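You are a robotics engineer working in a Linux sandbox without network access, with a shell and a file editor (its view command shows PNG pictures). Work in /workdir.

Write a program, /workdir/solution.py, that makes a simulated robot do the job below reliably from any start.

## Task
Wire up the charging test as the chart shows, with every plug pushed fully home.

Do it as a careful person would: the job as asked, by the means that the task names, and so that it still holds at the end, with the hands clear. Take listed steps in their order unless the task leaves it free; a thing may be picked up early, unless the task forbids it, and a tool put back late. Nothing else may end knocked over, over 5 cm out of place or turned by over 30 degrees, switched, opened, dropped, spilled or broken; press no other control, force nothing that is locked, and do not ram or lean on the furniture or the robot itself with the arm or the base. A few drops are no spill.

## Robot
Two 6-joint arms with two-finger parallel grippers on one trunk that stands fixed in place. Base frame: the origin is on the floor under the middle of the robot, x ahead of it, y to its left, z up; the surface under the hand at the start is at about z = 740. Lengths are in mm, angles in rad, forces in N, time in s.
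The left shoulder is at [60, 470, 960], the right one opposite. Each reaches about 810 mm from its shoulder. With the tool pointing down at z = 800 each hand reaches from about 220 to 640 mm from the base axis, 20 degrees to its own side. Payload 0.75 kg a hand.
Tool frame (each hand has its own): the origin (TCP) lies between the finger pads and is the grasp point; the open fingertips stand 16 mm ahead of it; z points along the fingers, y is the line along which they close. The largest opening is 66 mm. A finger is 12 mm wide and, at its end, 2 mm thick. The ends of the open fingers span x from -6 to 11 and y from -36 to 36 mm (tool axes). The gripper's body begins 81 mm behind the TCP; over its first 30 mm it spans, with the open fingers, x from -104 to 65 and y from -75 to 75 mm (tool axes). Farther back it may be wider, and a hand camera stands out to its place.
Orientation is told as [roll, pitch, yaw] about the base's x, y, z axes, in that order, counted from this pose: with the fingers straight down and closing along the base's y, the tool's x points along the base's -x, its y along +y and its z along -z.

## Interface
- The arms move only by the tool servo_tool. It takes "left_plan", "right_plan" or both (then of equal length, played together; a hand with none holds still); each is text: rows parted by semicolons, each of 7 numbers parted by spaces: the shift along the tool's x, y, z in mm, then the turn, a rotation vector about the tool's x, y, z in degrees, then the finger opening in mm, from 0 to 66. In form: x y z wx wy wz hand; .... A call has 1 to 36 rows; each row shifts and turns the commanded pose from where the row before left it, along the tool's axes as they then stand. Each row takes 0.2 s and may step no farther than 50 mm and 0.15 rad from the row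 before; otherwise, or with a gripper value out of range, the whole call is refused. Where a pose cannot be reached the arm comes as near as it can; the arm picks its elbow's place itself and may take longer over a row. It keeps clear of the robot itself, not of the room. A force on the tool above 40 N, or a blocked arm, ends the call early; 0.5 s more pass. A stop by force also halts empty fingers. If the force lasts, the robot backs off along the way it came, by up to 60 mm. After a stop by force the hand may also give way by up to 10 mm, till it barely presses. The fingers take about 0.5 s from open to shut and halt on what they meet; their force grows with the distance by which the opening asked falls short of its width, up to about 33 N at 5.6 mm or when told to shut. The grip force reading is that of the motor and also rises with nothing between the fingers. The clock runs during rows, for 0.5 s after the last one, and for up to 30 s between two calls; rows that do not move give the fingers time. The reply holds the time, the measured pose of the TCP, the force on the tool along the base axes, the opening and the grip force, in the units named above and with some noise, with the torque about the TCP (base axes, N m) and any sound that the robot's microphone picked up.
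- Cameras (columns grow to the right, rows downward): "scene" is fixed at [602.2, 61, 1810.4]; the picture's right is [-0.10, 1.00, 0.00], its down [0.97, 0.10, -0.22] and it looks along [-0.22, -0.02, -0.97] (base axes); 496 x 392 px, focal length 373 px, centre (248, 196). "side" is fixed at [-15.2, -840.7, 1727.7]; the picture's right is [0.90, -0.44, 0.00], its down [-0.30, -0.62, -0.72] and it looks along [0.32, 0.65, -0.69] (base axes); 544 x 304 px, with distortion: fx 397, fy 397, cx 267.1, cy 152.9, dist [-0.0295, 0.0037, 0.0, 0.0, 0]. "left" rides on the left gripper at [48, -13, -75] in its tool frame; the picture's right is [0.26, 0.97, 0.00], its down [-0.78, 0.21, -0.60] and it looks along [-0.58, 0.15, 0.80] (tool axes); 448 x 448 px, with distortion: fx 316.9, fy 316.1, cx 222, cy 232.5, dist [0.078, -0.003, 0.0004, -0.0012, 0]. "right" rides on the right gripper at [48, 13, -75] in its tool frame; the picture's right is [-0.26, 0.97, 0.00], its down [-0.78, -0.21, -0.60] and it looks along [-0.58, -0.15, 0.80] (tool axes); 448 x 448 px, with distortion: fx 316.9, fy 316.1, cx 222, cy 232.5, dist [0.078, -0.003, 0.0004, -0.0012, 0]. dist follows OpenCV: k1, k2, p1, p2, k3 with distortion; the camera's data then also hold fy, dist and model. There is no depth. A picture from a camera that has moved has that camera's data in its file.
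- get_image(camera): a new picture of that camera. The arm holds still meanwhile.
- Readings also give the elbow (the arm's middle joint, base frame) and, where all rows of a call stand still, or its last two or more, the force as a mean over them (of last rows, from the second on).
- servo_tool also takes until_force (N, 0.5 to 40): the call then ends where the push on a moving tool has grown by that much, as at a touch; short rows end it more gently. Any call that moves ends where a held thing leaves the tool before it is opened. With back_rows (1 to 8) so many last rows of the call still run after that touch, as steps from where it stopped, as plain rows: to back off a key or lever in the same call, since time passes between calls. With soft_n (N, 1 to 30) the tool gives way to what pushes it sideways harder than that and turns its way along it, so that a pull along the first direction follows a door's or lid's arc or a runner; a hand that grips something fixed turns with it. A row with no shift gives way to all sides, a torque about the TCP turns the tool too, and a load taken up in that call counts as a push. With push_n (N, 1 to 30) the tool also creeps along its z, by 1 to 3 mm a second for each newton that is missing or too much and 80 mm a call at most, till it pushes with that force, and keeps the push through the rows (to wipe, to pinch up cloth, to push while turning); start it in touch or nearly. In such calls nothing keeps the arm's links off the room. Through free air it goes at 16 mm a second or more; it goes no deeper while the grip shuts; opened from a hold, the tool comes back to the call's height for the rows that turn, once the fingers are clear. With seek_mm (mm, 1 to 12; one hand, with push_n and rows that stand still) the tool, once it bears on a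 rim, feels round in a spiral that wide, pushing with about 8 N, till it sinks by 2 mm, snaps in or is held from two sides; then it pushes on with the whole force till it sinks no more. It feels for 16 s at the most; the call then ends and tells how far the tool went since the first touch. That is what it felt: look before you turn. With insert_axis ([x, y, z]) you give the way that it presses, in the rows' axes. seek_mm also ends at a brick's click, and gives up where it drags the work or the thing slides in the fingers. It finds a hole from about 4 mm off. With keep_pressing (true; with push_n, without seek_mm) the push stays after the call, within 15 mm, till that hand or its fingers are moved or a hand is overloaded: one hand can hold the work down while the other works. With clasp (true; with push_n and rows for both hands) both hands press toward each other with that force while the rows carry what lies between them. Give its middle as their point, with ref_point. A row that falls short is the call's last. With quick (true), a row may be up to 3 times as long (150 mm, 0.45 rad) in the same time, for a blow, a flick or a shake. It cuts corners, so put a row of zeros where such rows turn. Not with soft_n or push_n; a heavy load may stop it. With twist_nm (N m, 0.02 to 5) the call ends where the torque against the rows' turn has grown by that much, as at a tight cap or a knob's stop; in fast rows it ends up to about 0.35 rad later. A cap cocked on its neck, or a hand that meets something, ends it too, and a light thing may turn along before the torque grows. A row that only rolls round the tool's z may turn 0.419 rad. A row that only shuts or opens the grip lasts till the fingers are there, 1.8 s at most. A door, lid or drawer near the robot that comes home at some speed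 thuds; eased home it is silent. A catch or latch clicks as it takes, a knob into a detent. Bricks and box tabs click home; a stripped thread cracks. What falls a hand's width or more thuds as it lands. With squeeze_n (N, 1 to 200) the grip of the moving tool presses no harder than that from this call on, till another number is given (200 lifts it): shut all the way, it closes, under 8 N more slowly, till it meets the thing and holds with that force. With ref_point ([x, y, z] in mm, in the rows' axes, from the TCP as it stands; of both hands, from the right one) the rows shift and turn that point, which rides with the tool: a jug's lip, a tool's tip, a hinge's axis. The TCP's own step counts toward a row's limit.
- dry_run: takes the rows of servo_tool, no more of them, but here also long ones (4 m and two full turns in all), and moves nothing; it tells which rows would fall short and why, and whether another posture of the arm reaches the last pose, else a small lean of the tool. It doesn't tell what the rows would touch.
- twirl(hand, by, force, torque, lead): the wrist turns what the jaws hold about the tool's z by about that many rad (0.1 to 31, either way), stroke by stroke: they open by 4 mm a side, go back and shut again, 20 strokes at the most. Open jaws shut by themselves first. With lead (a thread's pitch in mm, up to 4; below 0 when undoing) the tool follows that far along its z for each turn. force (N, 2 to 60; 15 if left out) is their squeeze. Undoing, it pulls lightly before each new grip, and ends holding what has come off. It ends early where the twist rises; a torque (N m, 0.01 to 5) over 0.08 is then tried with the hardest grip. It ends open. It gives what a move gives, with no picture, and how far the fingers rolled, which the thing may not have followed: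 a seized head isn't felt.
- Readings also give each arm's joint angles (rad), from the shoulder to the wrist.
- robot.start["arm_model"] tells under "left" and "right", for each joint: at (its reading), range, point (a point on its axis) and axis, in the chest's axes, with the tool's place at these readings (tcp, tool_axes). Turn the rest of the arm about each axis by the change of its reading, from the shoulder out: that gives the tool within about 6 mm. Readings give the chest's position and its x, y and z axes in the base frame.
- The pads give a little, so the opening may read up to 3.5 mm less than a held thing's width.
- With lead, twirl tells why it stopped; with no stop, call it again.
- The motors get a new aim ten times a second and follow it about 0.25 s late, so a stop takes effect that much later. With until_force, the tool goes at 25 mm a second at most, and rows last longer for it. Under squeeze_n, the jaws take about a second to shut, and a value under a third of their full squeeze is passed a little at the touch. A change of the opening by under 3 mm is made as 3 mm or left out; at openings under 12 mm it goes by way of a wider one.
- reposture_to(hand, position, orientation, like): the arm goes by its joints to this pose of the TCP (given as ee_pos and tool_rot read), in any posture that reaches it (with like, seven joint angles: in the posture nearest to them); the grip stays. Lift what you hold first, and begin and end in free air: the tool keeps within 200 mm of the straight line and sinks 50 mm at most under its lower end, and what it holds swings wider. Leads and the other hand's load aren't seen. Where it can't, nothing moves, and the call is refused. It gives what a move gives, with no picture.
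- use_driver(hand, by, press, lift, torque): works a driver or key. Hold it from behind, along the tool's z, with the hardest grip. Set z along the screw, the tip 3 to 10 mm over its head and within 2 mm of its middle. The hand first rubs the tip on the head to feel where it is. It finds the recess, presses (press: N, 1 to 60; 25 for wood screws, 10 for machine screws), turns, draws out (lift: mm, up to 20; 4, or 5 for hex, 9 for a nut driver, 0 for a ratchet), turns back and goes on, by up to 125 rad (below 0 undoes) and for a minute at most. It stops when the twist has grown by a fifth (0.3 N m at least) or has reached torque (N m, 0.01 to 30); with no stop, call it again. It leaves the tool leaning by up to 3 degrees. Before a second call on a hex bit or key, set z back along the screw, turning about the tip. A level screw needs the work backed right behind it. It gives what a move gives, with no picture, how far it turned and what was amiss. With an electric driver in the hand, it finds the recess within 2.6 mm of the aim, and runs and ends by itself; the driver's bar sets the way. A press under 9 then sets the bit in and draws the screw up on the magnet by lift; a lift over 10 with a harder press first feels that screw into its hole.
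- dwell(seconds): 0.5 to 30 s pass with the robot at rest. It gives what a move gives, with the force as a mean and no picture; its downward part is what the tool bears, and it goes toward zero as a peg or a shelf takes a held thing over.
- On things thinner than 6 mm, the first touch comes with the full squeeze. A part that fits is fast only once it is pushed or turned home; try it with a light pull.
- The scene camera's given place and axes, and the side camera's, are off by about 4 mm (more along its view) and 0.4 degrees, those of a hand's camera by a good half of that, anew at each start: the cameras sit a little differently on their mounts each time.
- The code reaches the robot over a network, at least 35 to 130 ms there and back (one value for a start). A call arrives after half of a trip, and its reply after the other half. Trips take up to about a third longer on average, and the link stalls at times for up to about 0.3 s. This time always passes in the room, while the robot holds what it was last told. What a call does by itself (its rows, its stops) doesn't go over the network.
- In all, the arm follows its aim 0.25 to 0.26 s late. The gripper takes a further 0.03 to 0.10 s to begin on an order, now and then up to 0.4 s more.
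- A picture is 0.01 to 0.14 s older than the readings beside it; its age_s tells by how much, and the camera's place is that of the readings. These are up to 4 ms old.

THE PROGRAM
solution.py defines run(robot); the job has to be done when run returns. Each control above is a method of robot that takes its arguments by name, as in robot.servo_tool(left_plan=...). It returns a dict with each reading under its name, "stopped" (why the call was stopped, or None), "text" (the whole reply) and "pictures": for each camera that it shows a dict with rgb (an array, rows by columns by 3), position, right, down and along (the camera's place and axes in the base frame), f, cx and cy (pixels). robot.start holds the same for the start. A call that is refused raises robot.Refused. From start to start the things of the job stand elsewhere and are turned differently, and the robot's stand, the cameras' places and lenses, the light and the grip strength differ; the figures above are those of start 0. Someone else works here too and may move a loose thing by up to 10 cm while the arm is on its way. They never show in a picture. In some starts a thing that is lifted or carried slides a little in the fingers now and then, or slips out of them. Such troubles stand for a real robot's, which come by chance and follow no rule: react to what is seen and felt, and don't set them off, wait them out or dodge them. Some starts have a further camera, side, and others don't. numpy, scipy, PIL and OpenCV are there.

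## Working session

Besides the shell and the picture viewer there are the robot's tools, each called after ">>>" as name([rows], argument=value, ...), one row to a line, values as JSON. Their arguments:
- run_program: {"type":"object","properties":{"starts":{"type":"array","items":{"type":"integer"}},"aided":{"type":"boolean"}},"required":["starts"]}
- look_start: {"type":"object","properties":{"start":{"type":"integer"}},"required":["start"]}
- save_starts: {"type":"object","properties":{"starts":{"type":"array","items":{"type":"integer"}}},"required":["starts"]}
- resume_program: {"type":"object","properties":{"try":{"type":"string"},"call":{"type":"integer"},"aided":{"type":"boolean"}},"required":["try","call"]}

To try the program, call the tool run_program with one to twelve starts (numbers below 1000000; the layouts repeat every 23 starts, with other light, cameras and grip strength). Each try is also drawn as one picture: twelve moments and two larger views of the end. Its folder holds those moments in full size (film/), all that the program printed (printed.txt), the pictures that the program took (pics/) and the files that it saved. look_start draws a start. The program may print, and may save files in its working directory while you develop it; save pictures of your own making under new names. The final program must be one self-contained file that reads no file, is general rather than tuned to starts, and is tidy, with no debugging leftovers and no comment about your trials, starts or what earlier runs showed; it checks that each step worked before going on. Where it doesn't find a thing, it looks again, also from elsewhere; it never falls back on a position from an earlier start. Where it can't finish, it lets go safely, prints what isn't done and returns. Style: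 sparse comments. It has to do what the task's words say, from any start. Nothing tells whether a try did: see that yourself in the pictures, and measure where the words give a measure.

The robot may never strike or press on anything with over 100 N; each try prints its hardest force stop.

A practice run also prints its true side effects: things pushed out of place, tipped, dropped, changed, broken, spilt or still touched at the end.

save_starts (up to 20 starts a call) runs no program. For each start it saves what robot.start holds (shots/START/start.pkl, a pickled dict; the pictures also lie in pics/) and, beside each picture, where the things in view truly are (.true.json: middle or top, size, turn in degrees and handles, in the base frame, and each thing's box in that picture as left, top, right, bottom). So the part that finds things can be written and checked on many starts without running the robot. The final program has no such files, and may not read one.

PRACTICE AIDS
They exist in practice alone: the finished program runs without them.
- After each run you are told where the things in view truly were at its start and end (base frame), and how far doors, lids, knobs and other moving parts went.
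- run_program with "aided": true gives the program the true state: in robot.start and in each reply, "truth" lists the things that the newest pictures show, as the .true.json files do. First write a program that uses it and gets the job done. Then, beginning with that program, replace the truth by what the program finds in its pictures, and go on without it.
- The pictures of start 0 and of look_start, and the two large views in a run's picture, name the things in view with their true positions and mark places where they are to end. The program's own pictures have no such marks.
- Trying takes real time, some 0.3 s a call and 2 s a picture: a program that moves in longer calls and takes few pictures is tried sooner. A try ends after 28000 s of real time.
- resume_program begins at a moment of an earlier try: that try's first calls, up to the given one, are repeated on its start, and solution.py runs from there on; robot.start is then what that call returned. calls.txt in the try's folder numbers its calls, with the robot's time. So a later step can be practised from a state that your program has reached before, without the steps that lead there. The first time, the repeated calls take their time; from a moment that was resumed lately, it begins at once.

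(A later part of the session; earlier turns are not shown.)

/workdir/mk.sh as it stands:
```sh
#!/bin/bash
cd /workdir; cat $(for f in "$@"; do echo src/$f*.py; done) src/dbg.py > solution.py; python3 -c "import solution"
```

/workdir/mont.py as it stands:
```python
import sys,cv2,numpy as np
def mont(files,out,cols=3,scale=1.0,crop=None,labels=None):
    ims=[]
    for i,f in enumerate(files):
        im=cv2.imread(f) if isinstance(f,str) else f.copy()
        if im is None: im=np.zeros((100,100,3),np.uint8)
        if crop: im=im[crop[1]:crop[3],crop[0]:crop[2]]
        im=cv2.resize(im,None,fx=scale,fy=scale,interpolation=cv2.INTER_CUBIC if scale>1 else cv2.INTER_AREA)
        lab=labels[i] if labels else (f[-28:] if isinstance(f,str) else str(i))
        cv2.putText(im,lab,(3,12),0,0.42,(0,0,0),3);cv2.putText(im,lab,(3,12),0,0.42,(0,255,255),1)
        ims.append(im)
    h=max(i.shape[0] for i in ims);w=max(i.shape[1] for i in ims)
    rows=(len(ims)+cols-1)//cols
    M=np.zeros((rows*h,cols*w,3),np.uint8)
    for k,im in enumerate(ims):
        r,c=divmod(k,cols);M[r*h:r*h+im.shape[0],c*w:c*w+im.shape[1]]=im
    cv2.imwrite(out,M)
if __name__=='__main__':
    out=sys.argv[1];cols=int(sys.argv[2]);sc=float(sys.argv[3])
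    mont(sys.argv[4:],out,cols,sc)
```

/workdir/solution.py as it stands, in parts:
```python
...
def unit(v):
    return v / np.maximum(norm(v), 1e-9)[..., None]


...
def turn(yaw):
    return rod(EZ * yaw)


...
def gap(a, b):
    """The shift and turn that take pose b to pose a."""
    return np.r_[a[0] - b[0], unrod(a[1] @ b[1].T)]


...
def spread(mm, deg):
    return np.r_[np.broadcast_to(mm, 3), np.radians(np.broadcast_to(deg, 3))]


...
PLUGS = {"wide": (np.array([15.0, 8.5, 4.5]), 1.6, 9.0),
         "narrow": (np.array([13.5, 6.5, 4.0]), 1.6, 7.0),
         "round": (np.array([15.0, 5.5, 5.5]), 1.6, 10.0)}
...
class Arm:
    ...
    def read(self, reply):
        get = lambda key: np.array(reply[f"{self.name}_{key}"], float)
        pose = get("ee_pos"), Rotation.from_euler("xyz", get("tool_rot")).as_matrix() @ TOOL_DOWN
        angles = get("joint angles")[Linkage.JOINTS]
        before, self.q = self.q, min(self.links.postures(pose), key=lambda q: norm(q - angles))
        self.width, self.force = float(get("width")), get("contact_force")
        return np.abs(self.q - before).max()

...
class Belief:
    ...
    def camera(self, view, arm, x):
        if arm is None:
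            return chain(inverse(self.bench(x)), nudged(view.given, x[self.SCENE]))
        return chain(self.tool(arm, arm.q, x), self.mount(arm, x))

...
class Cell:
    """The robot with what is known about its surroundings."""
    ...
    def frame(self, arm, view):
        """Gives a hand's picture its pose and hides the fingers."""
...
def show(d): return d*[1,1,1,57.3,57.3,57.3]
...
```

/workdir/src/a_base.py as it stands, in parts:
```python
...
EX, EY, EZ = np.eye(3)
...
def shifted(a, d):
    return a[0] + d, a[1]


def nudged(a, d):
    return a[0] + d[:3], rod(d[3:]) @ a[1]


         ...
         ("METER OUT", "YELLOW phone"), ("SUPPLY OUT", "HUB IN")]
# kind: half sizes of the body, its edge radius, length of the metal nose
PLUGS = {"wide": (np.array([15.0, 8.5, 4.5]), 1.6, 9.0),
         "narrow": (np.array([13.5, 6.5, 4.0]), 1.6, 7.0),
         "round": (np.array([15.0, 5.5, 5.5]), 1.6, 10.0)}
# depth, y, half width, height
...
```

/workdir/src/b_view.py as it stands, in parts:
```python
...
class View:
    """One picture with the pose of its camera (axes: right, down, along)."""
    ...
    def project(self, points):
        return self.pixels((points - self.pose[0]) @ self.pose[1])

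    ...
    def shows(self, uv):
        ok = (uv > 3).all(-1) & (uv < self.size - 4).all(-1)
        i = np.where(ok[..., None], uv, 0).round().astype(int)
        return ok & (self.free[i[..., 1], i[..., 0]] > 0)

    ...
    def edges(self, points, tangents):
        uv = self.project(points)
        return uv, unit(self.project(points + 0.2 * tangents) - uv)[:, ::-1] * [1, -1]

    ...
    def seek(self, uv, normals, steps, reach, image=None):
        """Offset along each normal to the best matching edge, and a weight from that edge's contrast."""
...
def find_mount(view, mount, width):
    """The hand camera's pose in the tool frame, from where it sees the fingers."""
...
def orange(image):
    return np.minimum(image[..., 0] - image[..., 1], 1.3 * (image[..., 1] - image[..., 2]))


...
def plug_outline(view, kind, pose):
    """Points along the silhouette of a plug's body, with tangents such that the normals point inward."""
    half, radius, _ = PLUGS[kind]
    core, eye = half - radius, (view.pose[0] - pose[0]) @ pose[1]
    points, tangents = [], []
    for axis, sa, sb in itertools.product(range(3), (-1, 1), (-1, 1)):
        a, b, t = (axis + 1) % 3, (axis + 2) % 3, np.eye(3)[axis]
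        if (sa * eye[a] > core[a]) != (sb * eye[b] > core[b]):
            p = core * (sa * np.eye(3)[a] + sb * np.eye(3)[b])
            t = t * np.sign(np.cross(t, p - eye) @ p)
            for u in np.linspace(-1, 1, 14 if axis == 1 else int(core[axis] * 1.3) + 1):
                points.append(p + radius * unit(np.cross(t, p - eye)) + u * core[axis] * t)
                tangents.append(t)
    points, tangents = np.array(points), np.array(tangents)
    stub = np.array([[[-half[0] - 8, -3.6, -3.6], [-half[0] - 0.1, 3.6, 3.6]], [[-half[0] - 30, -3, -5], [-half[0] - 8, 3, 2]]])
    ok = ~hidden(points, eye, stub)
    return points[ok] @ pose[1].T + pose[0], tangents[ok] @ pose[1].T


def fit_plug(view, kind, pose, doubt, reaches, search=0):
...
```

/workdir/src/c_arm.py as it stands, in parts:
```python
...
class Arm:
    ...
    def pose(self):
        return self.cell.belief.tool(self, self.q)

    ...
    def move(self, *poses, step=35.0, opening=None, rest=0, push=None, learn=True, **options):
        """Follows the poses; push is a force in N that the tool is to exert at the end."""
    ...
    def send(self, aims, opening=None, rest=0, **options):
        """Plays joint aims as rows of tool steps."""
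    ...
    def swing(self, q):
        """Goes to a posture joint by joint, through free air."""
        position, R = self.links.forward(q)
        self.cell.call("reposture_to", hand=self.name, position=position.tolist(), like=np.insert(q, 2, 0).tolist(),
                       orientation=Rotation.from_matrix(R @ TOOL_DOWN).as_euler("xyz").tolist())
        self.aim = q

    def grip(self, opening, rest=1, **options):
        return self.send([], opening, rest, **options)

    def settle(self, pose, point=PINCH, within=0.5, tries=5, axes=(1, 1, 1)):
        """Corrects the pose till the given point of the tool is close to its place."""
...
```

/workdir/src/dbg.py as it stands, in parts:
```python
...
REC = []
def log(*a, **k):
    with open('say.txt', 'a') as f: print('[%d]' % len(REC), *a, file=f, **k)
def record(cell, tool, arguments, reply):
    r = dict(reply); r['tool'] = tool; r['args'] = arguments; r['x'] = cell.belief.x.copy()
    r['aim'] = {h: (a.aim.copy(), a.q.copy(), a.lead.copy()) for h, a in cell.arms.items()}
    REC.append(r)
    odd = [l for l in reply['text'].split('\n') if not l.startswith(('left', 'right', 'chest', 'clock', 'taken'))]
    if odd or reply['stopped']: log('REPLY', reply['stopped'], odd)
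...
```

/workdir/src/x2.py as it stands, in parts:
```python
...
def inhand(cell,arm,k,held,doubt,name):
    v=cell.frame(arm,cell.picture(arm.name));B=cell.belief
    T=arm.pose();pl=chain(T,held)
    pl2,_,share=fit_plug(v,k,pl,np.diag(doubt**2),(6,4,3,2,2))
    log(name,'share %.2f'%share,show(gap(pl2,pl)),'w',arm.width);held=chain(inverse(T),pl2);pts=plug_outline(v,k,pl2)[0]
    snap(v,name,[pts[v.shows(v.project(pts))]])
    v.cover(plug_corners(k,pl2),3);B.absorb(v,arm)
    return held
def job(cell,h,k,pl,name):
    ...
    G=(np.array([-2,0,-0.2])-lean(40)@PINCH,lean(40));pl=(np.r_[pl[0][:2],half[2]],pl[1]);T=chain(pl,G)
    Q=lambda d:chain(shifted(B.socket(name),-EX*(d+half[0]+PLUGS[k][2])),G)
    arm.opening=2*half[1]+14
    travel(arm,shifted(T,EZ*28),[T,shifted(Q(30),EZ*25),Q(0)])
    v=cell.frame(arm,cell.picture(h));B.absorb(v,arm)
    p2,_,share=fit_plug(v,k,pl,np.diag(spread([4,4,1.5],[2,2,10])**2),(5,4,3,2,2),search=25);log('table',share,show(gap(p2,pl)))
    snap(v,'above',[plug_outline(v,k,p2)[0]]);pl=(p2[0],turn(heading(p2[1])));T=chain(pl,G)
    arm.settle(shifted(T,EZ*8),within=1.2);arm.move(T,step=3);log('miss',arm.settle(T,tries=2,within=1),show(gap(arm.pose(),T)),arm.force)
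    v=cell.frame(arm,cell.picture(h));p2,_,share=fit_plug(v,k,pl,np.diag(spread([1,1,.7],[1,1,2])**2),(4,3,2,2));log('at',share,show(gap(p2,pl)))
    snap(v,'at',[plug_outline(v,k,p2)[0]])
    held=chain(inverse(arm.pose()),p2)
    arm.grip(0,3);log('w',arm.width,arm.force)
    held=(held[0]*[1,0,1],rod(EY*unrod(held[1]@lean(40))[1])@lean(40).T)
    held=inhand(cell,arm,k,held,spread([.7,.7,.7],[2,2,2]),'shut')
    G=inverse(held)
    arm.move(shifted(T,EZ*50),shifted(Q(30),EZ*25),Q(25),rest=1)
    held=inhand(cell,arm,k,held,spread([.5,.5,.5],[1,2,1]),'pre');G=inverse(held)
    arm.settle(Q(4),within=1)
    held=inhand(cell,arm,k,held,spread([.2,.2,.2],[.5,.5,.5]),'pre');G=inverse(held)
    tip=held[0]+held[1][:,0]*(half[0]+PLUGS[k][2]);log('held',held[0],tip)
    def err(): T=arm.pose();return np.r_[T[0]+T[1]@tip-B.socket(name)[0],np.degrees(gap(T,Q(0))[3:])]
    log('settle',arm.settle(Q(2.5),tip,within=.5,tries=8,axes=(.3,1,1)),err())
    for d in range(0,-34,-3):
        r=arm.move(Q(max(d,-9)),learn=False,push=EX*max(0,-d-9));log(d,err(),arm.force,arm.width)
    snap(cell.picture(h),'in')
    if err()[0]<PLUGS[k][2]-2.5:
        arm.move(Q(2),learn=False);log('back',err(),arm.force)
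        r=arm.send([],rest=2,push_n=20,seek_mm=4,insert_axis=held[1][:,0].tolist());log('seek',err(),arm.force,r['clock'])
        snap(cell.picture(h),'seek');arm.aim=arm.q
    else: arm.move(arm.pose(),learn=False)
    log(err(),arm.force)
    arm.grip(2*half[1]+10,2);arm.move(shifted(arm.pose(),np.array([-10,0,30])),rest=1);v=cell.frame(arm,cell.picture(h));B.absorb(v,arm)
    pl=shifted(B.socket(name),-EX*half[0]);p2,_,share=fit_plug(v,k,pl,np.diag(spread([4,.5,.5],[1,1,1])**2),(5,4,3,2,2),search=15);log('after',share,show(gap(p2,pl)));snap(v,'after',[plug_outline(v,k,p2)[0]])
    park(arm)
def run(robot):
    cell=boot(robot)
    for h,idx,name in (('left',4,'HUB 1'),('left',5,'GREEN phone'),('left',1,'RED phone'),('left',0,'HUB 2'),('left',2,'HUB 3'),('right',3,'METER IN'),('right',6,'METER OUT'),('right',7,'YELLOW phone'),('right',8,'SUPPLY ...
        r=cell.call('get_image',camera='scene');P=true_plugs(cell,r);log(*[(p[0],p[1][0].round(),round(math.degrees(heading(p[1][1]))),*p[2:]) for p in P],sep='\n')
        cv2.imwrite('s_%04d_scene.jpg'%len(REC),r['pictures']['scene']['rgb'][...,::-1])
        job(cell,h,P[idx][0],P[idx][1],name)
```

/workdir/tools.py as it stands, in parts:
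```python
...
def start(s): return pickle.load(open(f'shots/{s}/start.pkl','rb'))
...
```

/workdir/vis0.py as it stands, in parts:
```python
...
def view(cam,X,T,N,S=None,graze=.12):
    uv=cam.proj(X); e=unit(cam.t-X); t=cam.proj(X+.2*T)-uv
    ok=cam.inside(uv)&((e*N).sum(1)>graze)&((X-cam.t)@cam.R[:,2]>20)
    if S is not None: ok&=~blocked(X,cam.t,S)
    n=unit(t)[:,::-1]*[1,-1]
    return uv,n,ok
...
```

```bash
cd /workdir; python3 - <<'E'
s=open('src/dbg.py').read()
s=s.replace("'clock', 'taken'))]","'clock', 'taken', 'stops so'))]")
s=s.replace("    REC.append(r)\n","    r['mount'] = {h: a.mount for h, a in cell.arms.items()}; r['width'] = {h: a.width for h, a in cell.arms.items()}; r['doubt'] = cell.belief.doubt.copy() if r['pictures'] else None\n    REC.append(r)\n")
open('src/dbg.py','w').write(s)
s=open('src/b_view.py').read()
s=s.replace('''            t = t * np.sign(np.cross(t, p - eye) @ p)
''','''            t = t * np.sign(np.cross(p - eye, t) @ p)
''').replace("radius * unit(np.cross(t, p - eye))","radius * unit(np.cross(p - eye, t))")
open('src/b_view.py','w').write(s)
E
./mk.sh a_ b_ c_ x2
cat > rep.py <<'E'
from tools import *
import solution as S
np.set_printoptions(linewidth=220, suppress=True, precision=2)
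S.log=lambda *a,**k:print(*a,**k)
class Rep:
    def __init__(s,run):
        s.L=log(run);s.start=s.L[0];s.cell=S.Cell(s);s.B=s.cell.belief
        for h,arm in s.cell.arms.items(): arm.mount=S.find_mount(S.View(s.start['pictures'][h]),arm.mount,arm.width)[0]
    def at(s,i):
        r=s.L[i];s.B.x=r['x'].copy()
        if r.get('doubt') is not None: s.B.doubt=r['doubt'].copy()
        j=i
        while 'left_ee_pos' not in s.L[j]: j-=1
        for h,a in s.cell.arms.items():
            a.read(s.L[j])
            if 'mount' in r: a.mount=r['mount'][h]
        if r['pictures']:
            h=list(r['pictures'])[0];v=S.View(r['pictures'][h])
            if h in S.HANDS: return s.cell.arms[h],s.cell.frame(s.cell.arms[h],v)
            v.pose=s.B.camera(v,None,s.B.x);return None,v
def draw(v,pts=(),scale=2,crop=None):
    im=cv2.resize(v.rgb[...,::-1],None,fx=scale,fy=scale,interpolation=cv2.INTER_CUBIC)
    for k,P in enumerate(pts):
        if len(P):
            for u in v.project(np.array(P)): cv2.circle(im,tuple(int(x) for x in ((u+.5)*scale-.5)*16),14,[(255,0,255),(0,255,0),(255,255,0),(0,0,255)][k%4],-1,cv2.LINE_AA,4)
    if crop:
        c=v.project(np.array(pts[0])).mean(0)*scale;im=cv2.getRectSubPix(im,(crop,crop),tuple(map(float,c)))
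    return np.ascontiguousarray(im[::-1,::-1])
def sheet(ims,cols,out='v/m.jpg'):
    ims=list(ims)+[ims[0]*0]*(-len(ims)%cols)
    cv2.imwrite(out,np.vstack([np.hstack(ims[i:i+cols]) for i in range(0,len(ims),cols)]))
E
cat > t3.py <<'E'
from rep import *
R=Rep('009');ims=[]
import re
txt=open('runs/009_start0/say.txt').read()
for m in re.finditer(r'\[(\d+)\] ===== (\w+) (\w+) .*?\[(.*?)\] (\S+)',txt):
    i=int(m[1])+1;k=m[3];p=np.array(m[4].split(),float);pl=(np.r_[p[:2],S.PLUGS[k][0][2]],S.turn(np.radians(float(m[5]))))
    while not R.L[i]['pictures']: i+=1
    arm,v=R.at(i)
    p2,_,share=S.fit_plug(v,k,pl,np.diag(S.spread([4,4,1.5],[2,2,10])**2),(5,4,3,2,2),search=25);print(i,k,share,S.show(S.gap(p2,pl)))
    ims.append(draw(v,[S.plug_outline(v,k,p2)[0]],3,400))
sheet(ims,4)
E
python3 t3.py
```

```text
17 wide 1.0 [ 0.68 -0.73 -0.03 -0.41 -1.91 -1.04]
63 narrow 0.32653061224489793 [ -3.78  -4.33   2.81  -2.61  -5.45 -13.8 ]
108 narrow 1.0 [ 0.85 -0.62  0.64 -1.25 -2.31 -1.34]
153 wide 0.984375 [ 0.73 -1.66  1.06  0.63 -1.38  0.61]
198 wide 0.9285714285714286 [ 5.4  -3.36  0.68 -0.06 -1.81 -0.27]
246 narrow 0.9821428571428571 [ 1.6  -2.04 -1.11  1.74 -2.68  0.94]
296 wide 1.0 [ 2.16  0.24 -0.64  0.91 -2.08  0.37]
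342 narrow 0.9821428571428571 [ 1.27  0.02 -0.56 -1.82  0.05  0.16]
384 round 0.9365079365079365 [ 2.18 -1.4  -1.47 -4.55 -0.52  0.07]
424 round 0.7777777777777778 [ 2.19 -1.9  -1.67 -5.06 -0.62  0.27]
```

View /workdir/v/m.jpg

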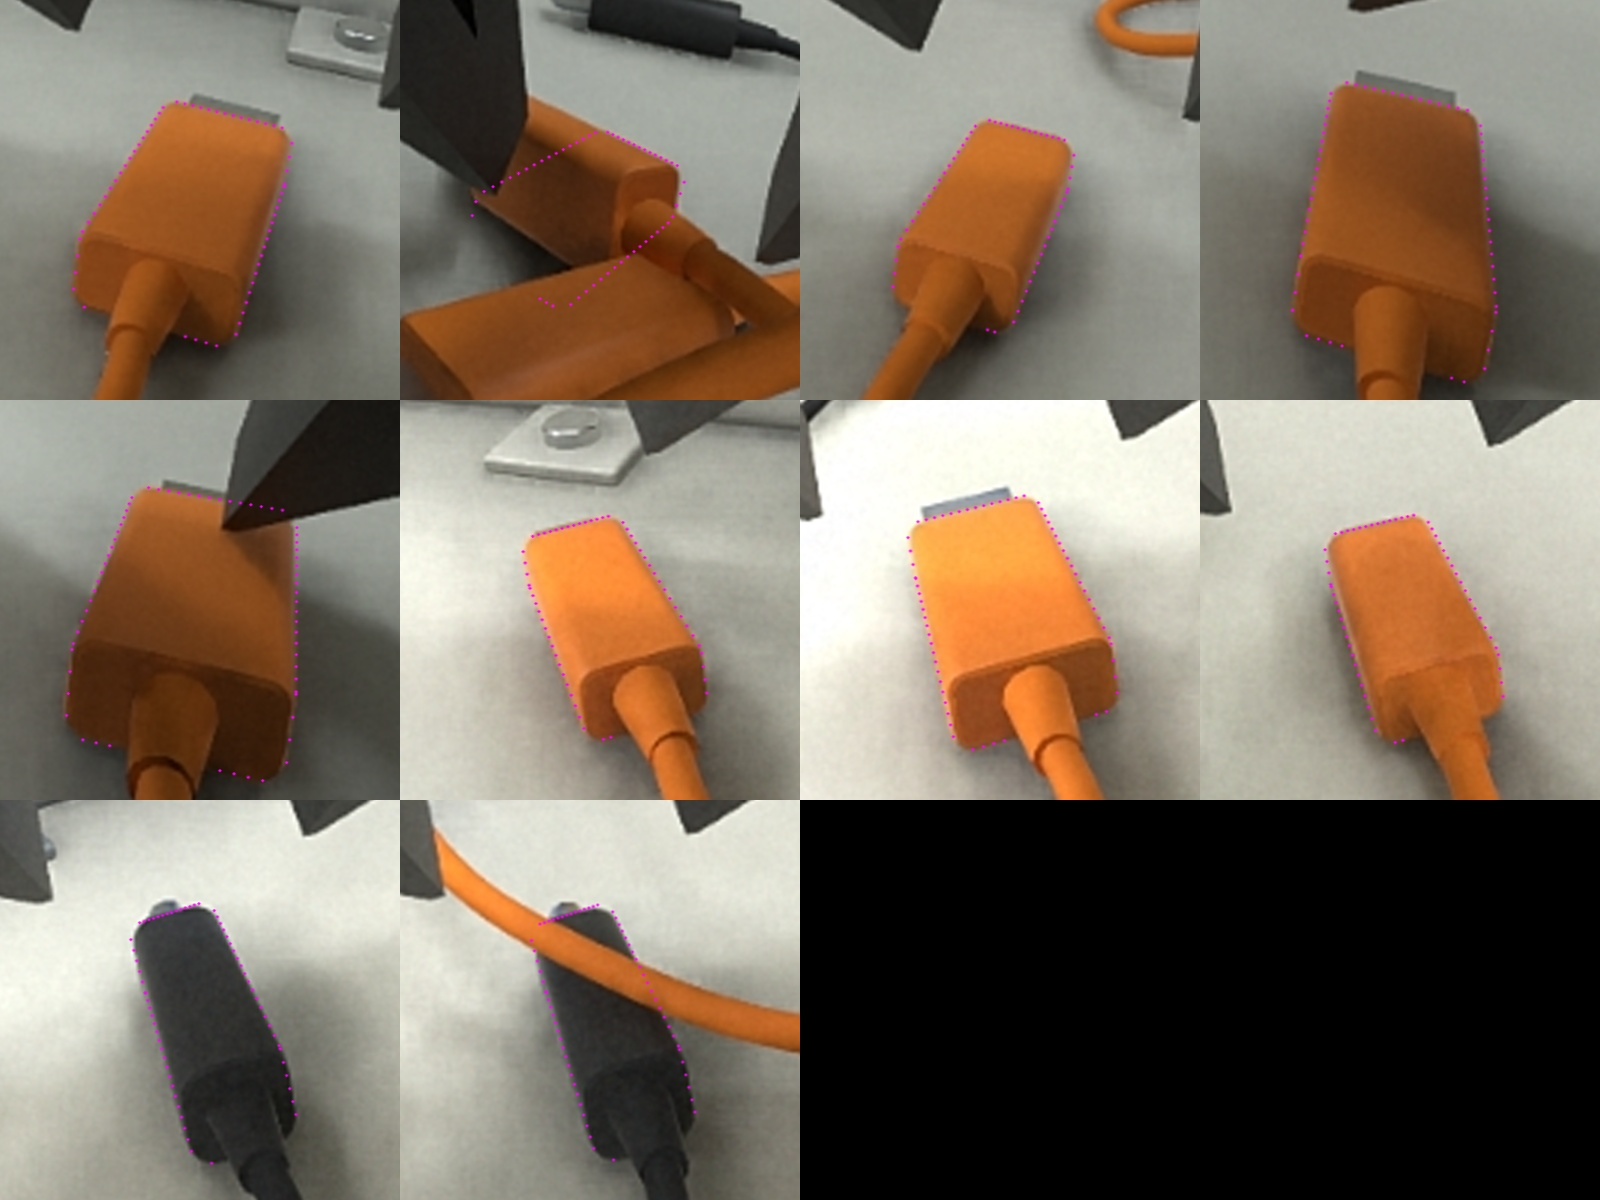

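```bash
cd /workdir; python3 - <<'E'
s=open('src/x2.py').read()
a=s.index("    log('settle',arm.settle(Q(2.5)");b=s.index("    arm.grip(2*half[1]+10,2)")
s=s[:a]+'''    rng=np.random.default_rng(1);nose=PLUGS[k][2]
    for i in range(16):
        off=np.r_[0,rng.normal(size=2)*.8]
        arm.settle(shifted(Q(2),off),tip,within=1,tries=3);e0=err()
        T=arm.pose();arm.move(shifted(T,EX*(3.5-e0[0])),step=1.5,learn=False);log('probe',e0[:3],err()[:3],arm.force)
        if i%4==3: held=inhand(cell,arm,k,held,spread([.2,.2,.2],[.5,.5,.5]),'probe')
        arm.move(shifted(arm.pose(),EX*(-4-err()[0])),learn=False)
    arm.settle(shifted(Q(2),np.array([0,1.5,1.5])),tip,within=1,tries=3);log('preseek',err(),arm.force,REC[-1]['clock'])
    r=arm.send([],rest=2,push_n=20,seek_mm=4,insert_axis=held[1][:,0].tolist());log('seek',err(),arm.force,r['clock'])
    held=inhand(cell,arm,k,held,spread([2,.2,.5],[.5,2,.5]),'seek')
    arm.swing(arm.q);log(err(),arm.force)
'''+s[b:]
s=s.replace("('left',4,'HUB 1'),('left',5,'GREEN phone'),('left',1,'RED phone'),('left',0,'HUB 2'),('left',2,'HUB 3'),('right',3,'METER IN'),('right',6,'METER OUT'),('right',7,'YELLOW phone'),('right',8,'SUPPLY OUT'),('right',9,'HUB IN')","('left',1,'RED phone'),('left',0,'HUB 2'),('right',8,'SUPPLY OUT')")
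s=s.replace("spread([4,4,1.5],[2,2,10])","spread([4,4,1.5],[1,.4,10])").replace("spread([1,1,.7],[1,1,2])","spread([1,1,.7],[1,.4,2])").replace("spread([.7,.7,.7],[2,2,2]),'shut'","spread([.7,.7,.7],[2,.5,2]),'shut'")
s=s.replace("    arm.swing(arm.q);log(err(),arm.force)\n","    arm.aim=arm.q\n")
open('src/x2.py','w').write(s)
E
./mk.sh a_ b_ c_ x2
```

```text
(no output)
```

>>> run_program(starts=[0], aided=true)

```text
start 0: the program ran to its end; ended at 297 s after 296 calls; force stops 1, the hardest at 40 N; side effects: none; picture: runs/010_start0/film.png
truly, at the start (base frame, mm): charging lead middle [366.0, 351.0, 742.0]; wide plug middle [466.0, 376.0, 744.0], turned -106.0 degrees; narrow plug middle [437.0, 277.0, 744.0], turned -106.0 degrees; charging lead middle [367.0, -25.0, 742.0]; wide plug middle [398.0, 66.0, 744.0], turned -56.0 degrees; narrow plug middle [477.0, -9.0, 744.0], turned -54.0 degrees; charging lead middle [376.0, -16.0, 743.0]; wide plug middle [466.0, 36.0, 744.0], turned -92.0 degrees; narrow plug middle [463.0, -69.0, 744.0], turned -88.0 degrees; charging lead middle [274.0, -347.0, 741.0]; wide plug middle [336.0, -265.0, 744.0], turned -68.0 degrees; narrow plug middle [376.0, -361.0, 744.0], turned -68.0 degrees; power lead middle [357.0, -157.0, 742.0]; round plug middle [457.0, -130.0, 745.0], turned -105.0 degrees; round plug middle [431.0, -230.0, 745.0], turned -105.0 degrees; cased phone middle [611.0, 163.0, 776.0], turned -90.0 degrees
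truly, at the end (base frame, mm): charging lead middle [464.0, 144.0, 760.0]; wide plug middle [522.0, 39.0, 776.0], turned -88.0 degrees; narrow plug middle [527.0, 255.0, 776.0], turned -90.0 degrees; charging lead middle [367.0, -25.0, 742.0]; wide plug middle [398.0, 66.0, 744.0], turned -56.0 degrees; narrow plug middle [477.0, -9.0, 744.0], turned -54.0 degrees; charging lead middle [376.0, -16.0, 743.0]; wide plug middle [466.0, 36.0, 744.0], turned -92.0 degrees; narrow plug middle [463.0, -69.0, 744.0], turned -88.0 degrees; charging lead middle [274.0, -347.0, 741.0]; wide plug middle [336.0, -265.0, 744.0], turned -68.0 degrees; narrow plug middle [376.0, -361.0, 744.0], turned -68.0 degrees; power lead middle [396.0, -135.0, 742.0]; round plug middle [517.0, -111.0, 750.0], turned -101.0 degrees; round plug middle [433.0, -230.0, 745.0], turned -118.0 degrees; cased phone middle [598.0, -318.0, 776.0], turned -90.0 degrees
```

```bash
cd /workdir/runs/010_start0; cut -c1-420 say.txt | grep -v "^('" | tail -n +15 | grep -v absorb
```

```text
[15]
[15] ===== left narrow RED phone [-103.36  278.05    3.93] -16.0
[17] table 0.9107142857142857 [ 1.59 -1.27  0.39 -0.4  -0.2  -0.55]
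[21] miss 0.754217300261223 [-0.34 -0.59 -0.01 -0.11  0.41  0.05] [ 2.3 -2.5 -6.2]
[22] at 0.8928571428571429 [ 0.3  -0.19  0.22 -0.3  -0.17  0.02]
[23] w 11.9 [ 2.4 -1.7  0.9]
[24] shut share 0.88 [ 0.03 -0.1   0.17 -0.09 -0.02  0.14] w 11.9
[26] pre share 1.00 [-0.21  0.18 -0.14  0.22 -2.12 -0.68] w 11.9
[32] pre share 1.00 [ 0.01 -0.05 -0.01  0.04 -0.05 -0.16] w 11.9
[32] held [ 1.21  0.04 16.73] [-15.12  -0.2   29.12]
[36] probe [-1.75 -1.03  1.12] [ 2.13 -2.19  0.62] [-9.   3.5  4.5]
[41] probe [-1.23  0.72 -1.55] [ 1.79  0.26 -2.35] [-8.   3.4  3.8]
[44] probe [-1.89  0.06  0.47] [ 2.2  -1.69  0.9 ] [-9.6  3.9  4.3]
[47] probe [-1.64 -0.41  0.56] [ 2.01 -1.81  0.77] [-7.2  3.4  3.8]
[48] probe share 1.00 [-0.   -0.09 -0.05 -0.05  0.05 -0.05] w 11.9
[51] probe [-2.35  0.52 -0.61] [ 2.35 -0.88  0.07] [-8.1  3.6  4.6]
[55] probe [-1.6   0.28  0.71] [ 1.75 -0.99  0.05] [-8.6  4.1  3.7]
[59] probe [-2.64 -0.88 -0.26] [ 2.46 -2.08 -0.15] [-8.9  3.9  5.3]
[63] probe [-1.72 -0.01  0.54] [ 1.8  -0.87 -0.14] [-6.8  2.8  2.6]
[64] probe share 0.88 [ 0.09 -0.05  0.32  0.06 -0.6  -0.04] w 11.9
[67] probe [-1.62 -0.39 -0.05] [ 2.64 -1.28 -0.3 ] [-8.1  4.1  4.3]
[70] probe [-2.46 -0.5  -0.38] [ 2.13 -2.28 -0.15] [-8.7  3.1  4.3]
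[73] probe [-2.56 -0.39 -0.71] [ 1.78 -1.68 -0.74] [-7.6  3.4  3.7]
[77] probe [-1.41  1.74  0.85] [ 2.19  0.98 -0.73] [-8.1  3.2  2.6]
[78] probe share 0.88 [ 0.09 -0.08  0.26  0.   -0.39  0.07] w 11.9
[81] probe [-2.14 -2.63 -2.3 ] [ 2.21 -4.04 -3.07] [-9.7  3.5  3.1]
[84] probe [-1.76 -0.29  0.1 ] [ 1.76 -1.29 -0.79] [-6.3  3.4  2.7]
[87] probe [-2.58 -0.43  0.35] [ 1.76 -1.56 -0.9 ] [-7.7  2.9  3.2]
[92] probe [-1.96  1.94 -0.9 ] [ 1.84  0.64 -2.08] [-4.8  2.2  1.5]
[93] probe share 0.88 [ 0.03 -0.09  0.07 -0.07 -0.16  0.09] w 11.9
[96] preseek [-2.69  1.72  1.05  0.03  0.03 -0.16] [-3.2  1.8  2.8] 92.7
[97] REPLY stopped in row 2 (left hand): it sank and bears again, or is held from two sides; the commanded pose is now the measured one ['the left tool went since the first touch: [6.5, -1.0, -0.1]', 'heard: snap', 'stopped in row 2 (left hand): it sank and bears again, or is held from two sides; the commanded pose is now the measured one']
[97] seek [ 8.96 -1.1  -1.98  0.81  2.   -1.04] [-1.8  0.4  5.7] 97.2
[98] seek share 1.00 [-0.88 -0.05  0.19 -0.04 -3.32  0.01] w 11.9
[101] after 0.9642857142857143 [ 1.48 -0.23 -0.18  0.54 -1.32  0.24]
[103]
[103] ===== left wide HUB 2 [-71.91 371.95   3.77] 16.0
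[105] table 0.984375 [ 0.13 -1.3   0.66  1.02 -0.62 -0.86]
[110] miss 0.8409828477594601 [ 0.74 -0.12 -0.3  -0.37 -0.21  0.5 ] [ 3.4 -1.3 -6.1]
[111] at 0.9841269841269841 [ 0.58  0.39 -0.33  0.52 -0.57 -0.12]
[112] w 15.9 [ 2.6 -2.  -0.3]
[113] shut share 1.00 [ 0.06 -0.58  0.69 -0.9  -0.34 -0.89] w 15.9
[115] pre share 1.00 [ 0.01  0.02  0.16 -0.42 -0.39 -0.34] w 15.7
[121] pre share 1.00 [-0.05  0.08 -0.07 -0.05  0.02  0.05] w 15.7
[121] held [ 1.41 -0.47 16.02] [-17.26  -0.96  31.1 ]
[123] probe [-1.65  0.28  0.42] [ 0.61 -1.9   0.14] [-9.7 10.4  3.3]
[128] probe [-1.71 -0.89 -0.35] [-0.16 -2.83 -0.42] [-7.9  9.2  3.2]
[133] probe [-1.02  0.85  0.31] [ 0.4  -0.5  -0.27] [-7.4  8.3  2.1]
[138] probe [-2.17 -0.15 -0.37] [ 1.18 -1.05 -0.41] [-9.3  9.3  3.4]
[139] probe share 1.00 [-0.09  0.11  0.08  0.15 -0.89  0.09] w 15.7
[144] probe [-2.77 -0.2  -0.2 ] [ 0.52 -2.27  0.21] [-9.5  9.4  3.9]
[148] probe [-1.37  0.6   0.28] [ 0.99 -1.24  0.41] [-9.   8.6  3.1]
[153] probe [-1.82 -0.64 -0.81] [ 0.94 -2.16  0.41] [-7.6  8.8  3.7]
[156] probe [-2.48 -0.05  0.19] [ 0.65 -0.92  0.46] [-9.6  8.8  1.4]
[157] probe share 1.00 [-0.07  0.08 -0.23 -0.03  0.57 -0.09] w 15.7
[160] probe [-1.91 -0.17 -1.04] [ 1.04 -2.01  0.71] [-9.3 10.2  3.9]
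[163] probe [-2.21 -0.45  0.28] [ 0.73 -1.22  0.86] [-8.4  8.2  2.1]
[168] probe [-2.59  1.05 -2.75] [ 0.56  0.32 -1.16] [-11.9  10.8   5.1]
[173] probe [-1.93  1.67  1.26] [0.28 0.19 1.09] [-9.4  9.1  2.6]
[174] probe share 1.00 [-0.05  0.04 -0.1   0.08  0.25  0.06] w 15.7
[178] probe [-1.85 -2.54 -0.72] [ 0.18 -2.41 -1.11] [-9.7  9.7  3.6]
[181] probe [-2.15 -0.95  0.08] [ 0.78 -1.86  1.09] [-8.4  9.3  4.4]
[185] probe [-1.76  0.2   0.34] [ 0.77 -0.97  0.87] [-6.7  7.9  1.5]
[189] probe [-1.86  1.79 -0.46] [ 0.34  2.32 -1.16] [-9.   9.2  3. ]
[190] probe share 1.00 [-0.02  0.02 -0.01  0.09  0.1   0.1 ] w 15.7
[194] preseek [-1.21  2.95  1.75  0.23 -0.07  0.15] [-4.9  6.9  2.3] 183.5
[195] REPLY stopped in row 2 (left hand): the force on the tool passed its limit at 40 N (the readings are from after the stop); the commanded pose is now the measured one ['the left tool went since the first touch: [4.6, -0.2, 0.3]', 'stopped in row 2 (left hand): the force on the tool passed its limit at 40 N (the readings are from after the stop); the commanded pose is now the measured one']
[195] seek [ 5.48 -2.12  0.5   1.27  2.2   0.08] [-1.4  1.   2.8] 189.1
[196] seek share 1.00 [-0.41  0.04  0.19 -0.05  0.29  0.4 ] w 15.9
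[199] after 0.9047619047619048 [-4.08 -0.64 -0.29  0.6  -2.23  0.9 ]
[201]
[201] ===== right round SUPPLY OUT [ -85.79 -127.95    4.68] -14.999999999999998
[203] table 0.7777777777777778 [ 5.58 -3.08 -3.46 -1.85 -0.03  0.39]
[207] miss 1.3006140724793396 [ 0.54  0.05  1.11 -0.02 -0.29 -0.05] [0.6 3.2 1.5]
[208] at 0.8253968253968254 [ 1.49 -0.28  0.41 -1.4  -0.23  0.19]
[209] w 9.9 [1.8 3.7 0.3]
[210] shut share 0.81 [-0.01 -0.25  0.1  -0.1  -0.02  0.96] w 9.9
[212] pre share 0.86 [ 0.03  0.12  0.02  0.02 -0.    0.12] w 9.9
[216] pre share 0.48 [-0.03 -0.09 -0.09 -0.    0.15  0.08] w 9.9
[216] held [ 1.45 -0.22 17.86] [-17.75   0.29  33.86]
[220] probe [-1.95  0.03  1.19] [3.1  0.14 0.49] [-3.8 -5.6  2.4]
[223] probe [-1.92  0.75 -1.48] [ 2.78  1.55 -1.98] [-5.3 -4.9  1.9]
[228] probe [-2.13  0.88  0.88] [4.05 1.49 2.43] [-5.2 -4.4  2.1]
[233] probe [-1.27 -0.74  1.07] [ 3.6  -0.36  2.18] [-4.1 -5.1  1.8]
[234] probe share 0.82 [-0.04  0.05 -0.11  0.09  0.1  -0.23] w 9.9
[238] probe [-2.    0.81  0.83] [3.22 0.76 0.35] [-4.  -4.5  1.8]
[243] probe [-2.95  0.03 -0.24] [ 2.64 -0.52 -0.71] [-4.8 -5.6  2.5]
[247] probe [-2.45 -1.21 -0.41] [ 2.68 -2.03 -1.99] [-5.3 -4.4  1.6]
[252] probe [-1.44 -1.48  0.86] [ 2.96 -2.01 -0.81] [-4.7 -4.4  2.6]
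[253] probe share 0.45 [-0.01 -0.1  -0.01 -0.01  0.05  0.12] w 9.9
[256] probe [-2.54 -0.11 -0.5 ] [ 3.2   0.25 -1.66] [-4.3 -5.6  2.4]
[260] probe [-1.29 -0.44 -0.62] [ 3.47 -0.55 -1.03] [-5.7 -4.5  1.7]
[263] probe [-2.37  0.2   0.09] [ 3.11 -0.22 -0.68] [-5.2 -4.6  1.7]
[266] probe [-2.31  0.34  1.18] [ 3.76 -0.29  0.33] [-5.2 -5.   2.2]
[267] probe share 0.86 [-0.02  0.01 -0.06  0.04  0.07 -0.06] w 9.9
[271] probe [-1.63 -2.81 -1.37] [ 2.75 -2.97 -3.46] [-5.4 -4.6  2. ]
[276] probe [-2.02 -1.61 -2.87] [ 2.63 -2.17 -4.12] [-5.6 -3.8  1.6]
[281] probe [-0.8   1.56  1.48] [ 2.29  1.46 -0.67] [-4.6 -5.4  3.4]
[286] probe [-3.13  1.73 -2.82] [ 3.53  1.94 -4.02] [-5.3 -5.1  2. ]
[287] probe share 0.38 [-0.   -0.12  0.01 -0.05  0.04  0.11] w 9.9
[290] preseek [-1.82  1.15  1.3  -0.16 -0.1   0.06] [-4.8 -5.7  1. ] 273.2
[291] REPLY None ['the right tool went since the first touch: [0.4, 0.7, -2.2]']
[291] seek [ 7.36  8.52 -5.67  0.52  1.38  2.59] [-8.   5.   2.2] 291.3
[292] seek share 0.95 [-2.53 -0.25  0.3  -0.01 -2.79  0.26] w 9.9
[295] after 0.23333333333333334 [-1.34  1.45 -0.39  0.31  1.51  1.53]
```

```bash
cd /workdir; cat > t3.py <<'E'
from rep import *
L=log('010');ims=[]
for i in (22,24,32,48,98,101,111,113,121,139,196,199,203,208,210,216,234,292):
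    p=list(L[i]['pictures'].values())[0];im=p['rgb'][::-1,::-1,::-1]
    c=(238,265) if i<200 else (215,265)
    if i in(101,199):c=(245,320)
    if i==203:c=(235,320)
    im=cv2.resize(cv2.getRectSubPix(np.ascontiguousarray(im),(110,130),c),None,fx=3,fy=3,interpolation=cv2.INTER_CUBIC)
    im=(255*(im/255.)**.7).astype(np.uint8);cv2.putText(im,str(i),(5,20),0,.7,(0,255,255),2);ims.append(im)
sheet(ims,6)
E
python3 t3.py
```

```text
(no output)
```

View /workdir/v/m.jpg

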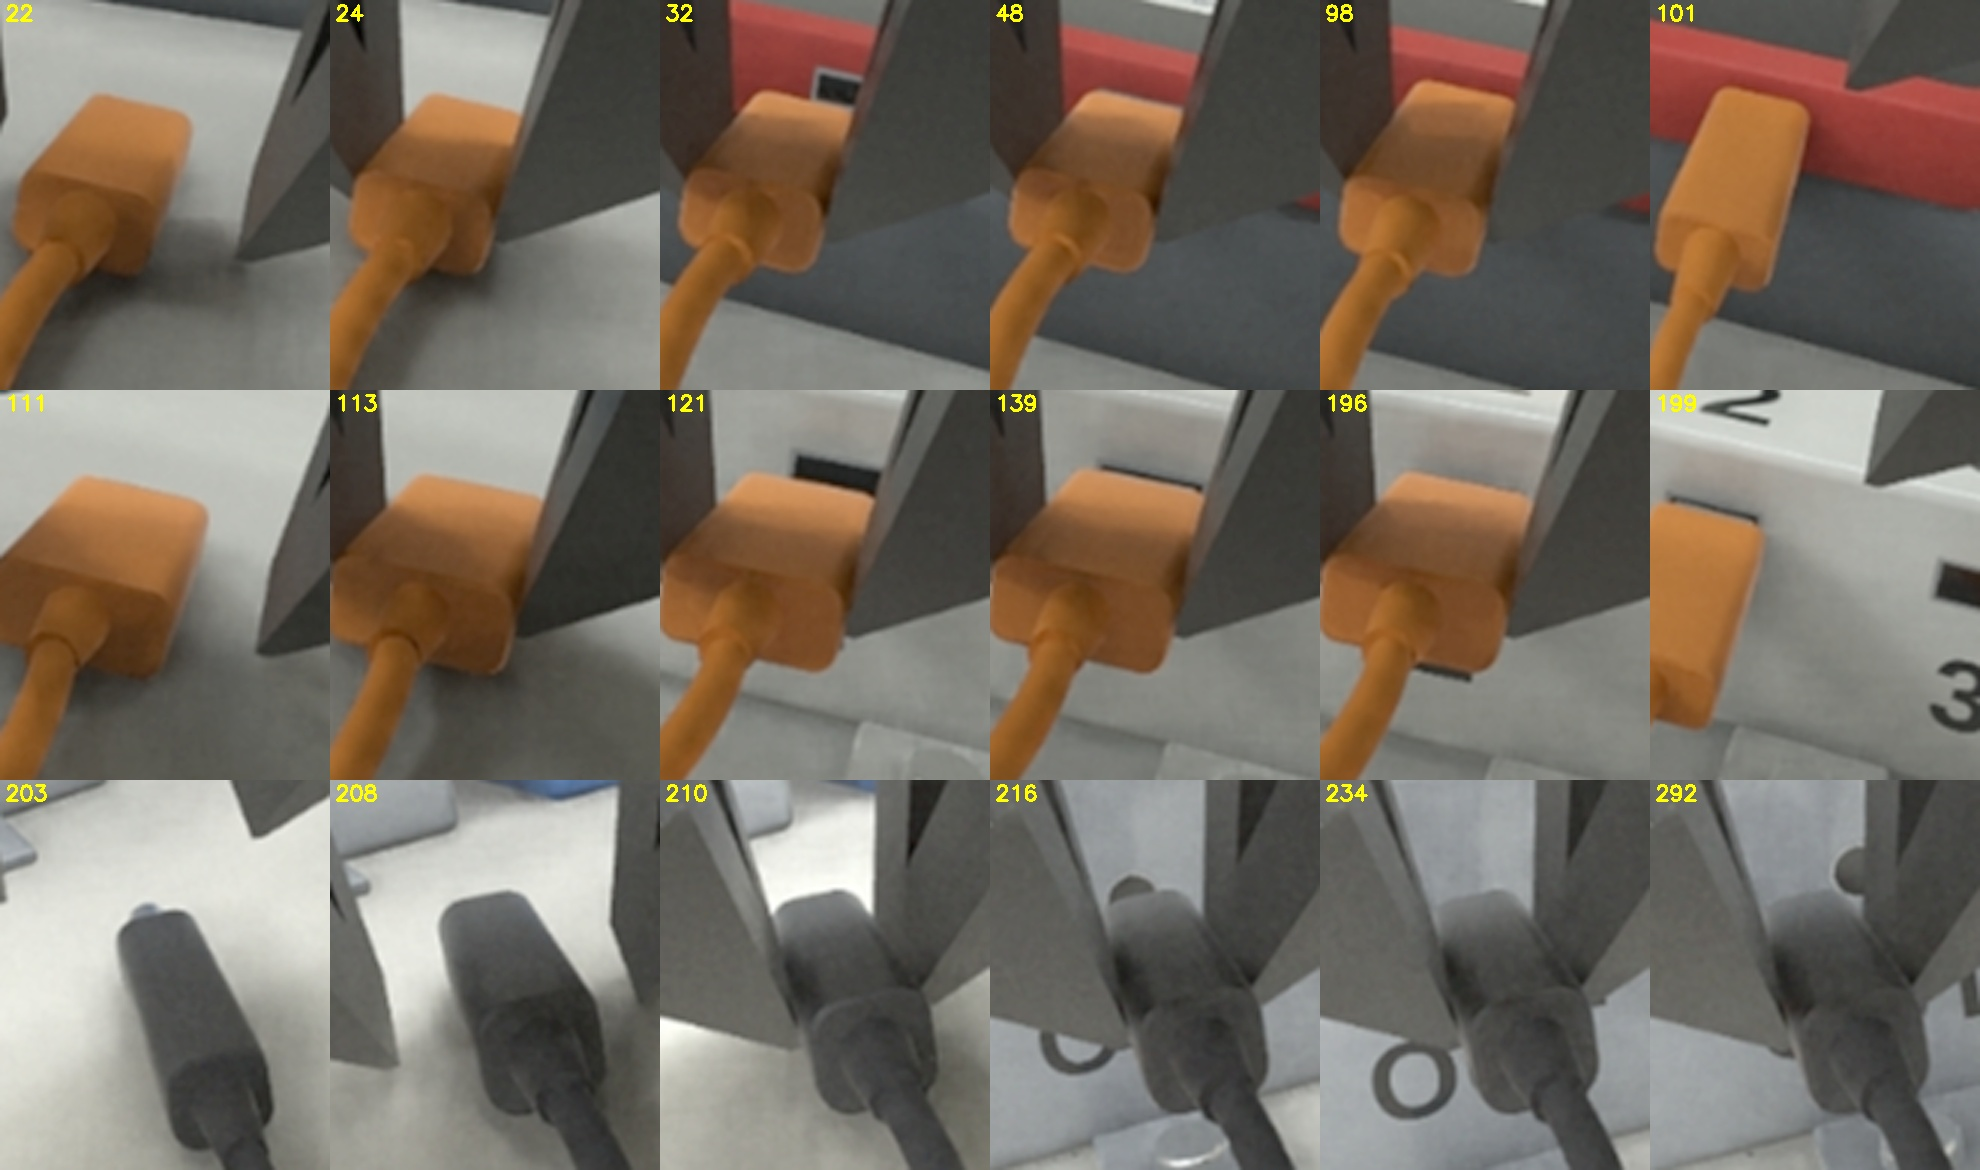

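```bash
cd /workdir; python3 - <<'E'
s=open('src/b_view.py').read()
a=s.index("    half, radius, _ = PLUGS[kind]\n    core, eye");b=s.index("    points, tangents = np.array(points), np.array(tangents)\n    stub")
s=s[:a]+'''    half, radii, _ = PLUGS[kind]
    eye, points, tangents = (view.pose[0] - pose[0]) @ pose[1], [], []
    for axis, sa, sb in itertools.product(range(3), (-1, 1), (-1, 1)):
        a, b, t, radius = (axis + 1) % 3, (axis + 2) % 3, np.eye(3)[axis], radii[axis > 0]
        core, span = half - radius, half[axis] - (radii[0] if axis else 1.5)
        if (sa * eye[a] > core[a]) != (sb * eye[b] > core[b]):
            p = core * (sa * np.eye(3)[a] + sb * np.eye(3)[b])
            t = t * np.sign(np.cross(p - eye, t) @ p)
            for u in np.linspace(-span, span, (16, 14, 4)[axis]):
                points.append(p + radius * unit(np.cross(p - eye, t)) + u * t)
                tangents.append(t)
'''+s[b:]
open('src/b_view.py','w').write(s)
s=open('src/a_base.py').read()
s=s.replace("4.5]), 1.6, 9.0","4.5]), (2.4, 0.5), 9.0").replace("4.0]), 1.6, 7.0","4.0]), (2.4, 0.5), 7.0").replace("5.5]), 1.6, 10.0","5.5]), (3.0, 0.5), 10.0")
s=s.replace("its edge radius,","radii of its long and end edges,")
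open('src/a_base.py','w').write(s)
E
./mk.sh a_ b_ c_ x2
cat > t3.py <<'E'
from rep import *
import re
from scipy.optimize import least_squares
V={k:[] for k in S.PLUGS}
for run in ('009','010'):
  R=Rep(run);txt=open(f'runs/{run}_start0/say.txt').read()
  for m in re.finditer(r'\[(\d+)\] ===== (\w+) (\w+) .*?\[(.*?)\] (\S+)',txt):
    i=int(m[1])+1;k=m[3];p=np.array(m[4].split(),float);pl=(np.r_[p[:2],S.PLUGS[k][0][2]],S.turn(np.radians(float(m[5]))))
    for n in range(2 if run=='010' else 1):
      i+=1
      while not R.L[i]['pictures']: i+=1
      if i in(63,424):continue
      arm,v=R.at(i);R.B.x=R.L[i+1]['x'].copy();v.pose=R.B.camera(v,arm,R.B.x)
      p2,_,share=S.fit_plug(v,k,pl,np.diag(S.spread([4,4,1.5],[1,1,10])**2),(5,4,3,2,2),search=25);print(run,i,k,share,S.show(S.gap(p2,pl)))
      V[k].append((v,p2,pl))
for k in V:
  half,radii,nose=S.PLUGS[k];D=[]
  for v,p2,pl in V[k]:
    image = -v.soft.mean(2, keepdims=True) if k == "round" else np.clip(S.orange(v.soft), 0, None)[..., None]
    image = np.dstack([image, v.soft.max(2), v.soft.max(2)])
    P,T=S.plug_outline(v,k,p2);uv,n=v.edges(P,T);off,w=v.seek(uv,n,np.tile(S.EX,(len(P),1)),2,image);D.append((uv+n*off[:,None],n,w*v.shows(uv)))
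  keep=S.hidden
  masks=[]
  def res(x):
    S.PLUGS[k]=(half+[x[2],0,0],(x[0],x[1]),nose);out=[np.array([x[2]/.2,x[3]/.3])]
    for j,((v,p2,pl),(g,n,w)) in enumerate(zip(V[k],D)):
      if len(masks)<=j:
        S.hidden=lambda *a:(masks.append(keep(*a)),masks[-1])[1]
      else: S.hidden=lambda *a:masks[j]
      pose=S.nudged(p2,x[4+6*j:10+6*j]*[1,1,1,.01,.01,.01]);P,T=S.plug_outline(v,k,pose)
      out.append(w*(((v.project(P)-g)*n).sum(1)-x[3])/.4);out.append(S.gap(pose,pl)/S.spread([1.5,1.5,.7],[.5,.3,3]))
    return np.concatenate(out)
  r=least_squares(res,np.r_[radii,0,0,np.zeros(6*len(D))],loss='soft_l1',diff_step=None,max_nfev=12);S.hidden=keep
  print(k,r.x[:4],r.fun.std())
  for j,(v,p2,pl) in enumerate(V[k]): print(S.show(S.gap(S.nudged(p2,r.x[4+6*j:10+6*j]*[1,1,1,.01,.01,.01]),pl)))
E
python3 t3.py
```

```text
009 17 wide 0.9827586206896551 [-0.15 -0.14  0.7   0.06  1.1   0.06]
009 108 narrow 1.0 [-0.38 -0.53  1.66  0.05  0.74 -0.11]
009 153 wide 1.0 [ 0.54 -1.76  1.34 -0.5   1.05  0.25]
009 198 wide 0.92 [ 4.27 -3.97  0.97 -2.49 -2.01  0.08]
009 246 narrow 1.0 [ 1.25 -1.56  0.63 -0.44  0.14 -0.36]
009 296 wide 1.0 [ 1.57 -0.07 -0.05  0.01  0.6  -0.14]
009 342 narrow 0.9636363636363636 [ 1.49  0.87  0.09  1.05 -0.45 -0.85]
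009 384 round 1.0 [ 2.61 -1.67 -1.74 -0.52  0.26 -0.14]
010 17 narrow 1.0 [-0.32 -0.92  1.24 -0.08  0.72 -0.18]
010 22 narrow 0.9818181818181818 [-0.71 -0.93  1.44  0.36  0.79  0.26]
010 105 wide 1.0 [-0.06 -1.32  0.88 -0.36  1.12 -0.23]
010 111 wide 1.0 [-0.06 -1.21  0.77 -0.2   0.79 -0.03]
010 203 round 0.8703703703703703 [ 2.99 -2.23 -2.2  -0.49  0.23  0.07]
010 208 round 0.9629629629629629 [ 3.37 -2.23 -1.86  0.06  0.05  0.36]
wide [ 2.22  0.73 -0.12  0.07] 0.5130500968234156
[ 0.25 -0.09  0.39 -0.03  0.18 -0.21]
[ 0.57 -1.74  1.26 -0.11  0.36  0.37]
[ 4.59 -3.62  0.66 -0.84 -0.49  0.03]
[ 1.72 -0.02 -0.19  0.19 -0.06  0.01]
[ 0.16 -1.22  0.67 -0.12  0.24 -0.48]
[ 0.35 -1.01  0.54 -0.18  0.14 -0.35]
narrow [ 1.59  0.4   0.02 -0.14] 0.5007940648651862
[ 1.04 -0.75  0.73 -0.22  0.04 -0.52]
[ 2.32 -0.88 -0.24  0.18 -0.2   0.07]
[ 1.29  0.13 -0.5   0.41 -0.13 -0.51]
[ 0.72 -1.09  0.48 -0.17  0.04 -0.43]
[ 0.92 -1.21  0.71 -0.04 -0.06 -0.29]
round [ 4.02  1.86 -0.   -0.24] 0.8318986179260439
[ 0.1  -0.73  0.34 -0.2  -0.03 -0.18]
[ 0.14 -1.1   0.13 -0.22 -0.03 -0.07]
[ 0.27 -1.14 -0.3   0.43  0.19  0.27]
```

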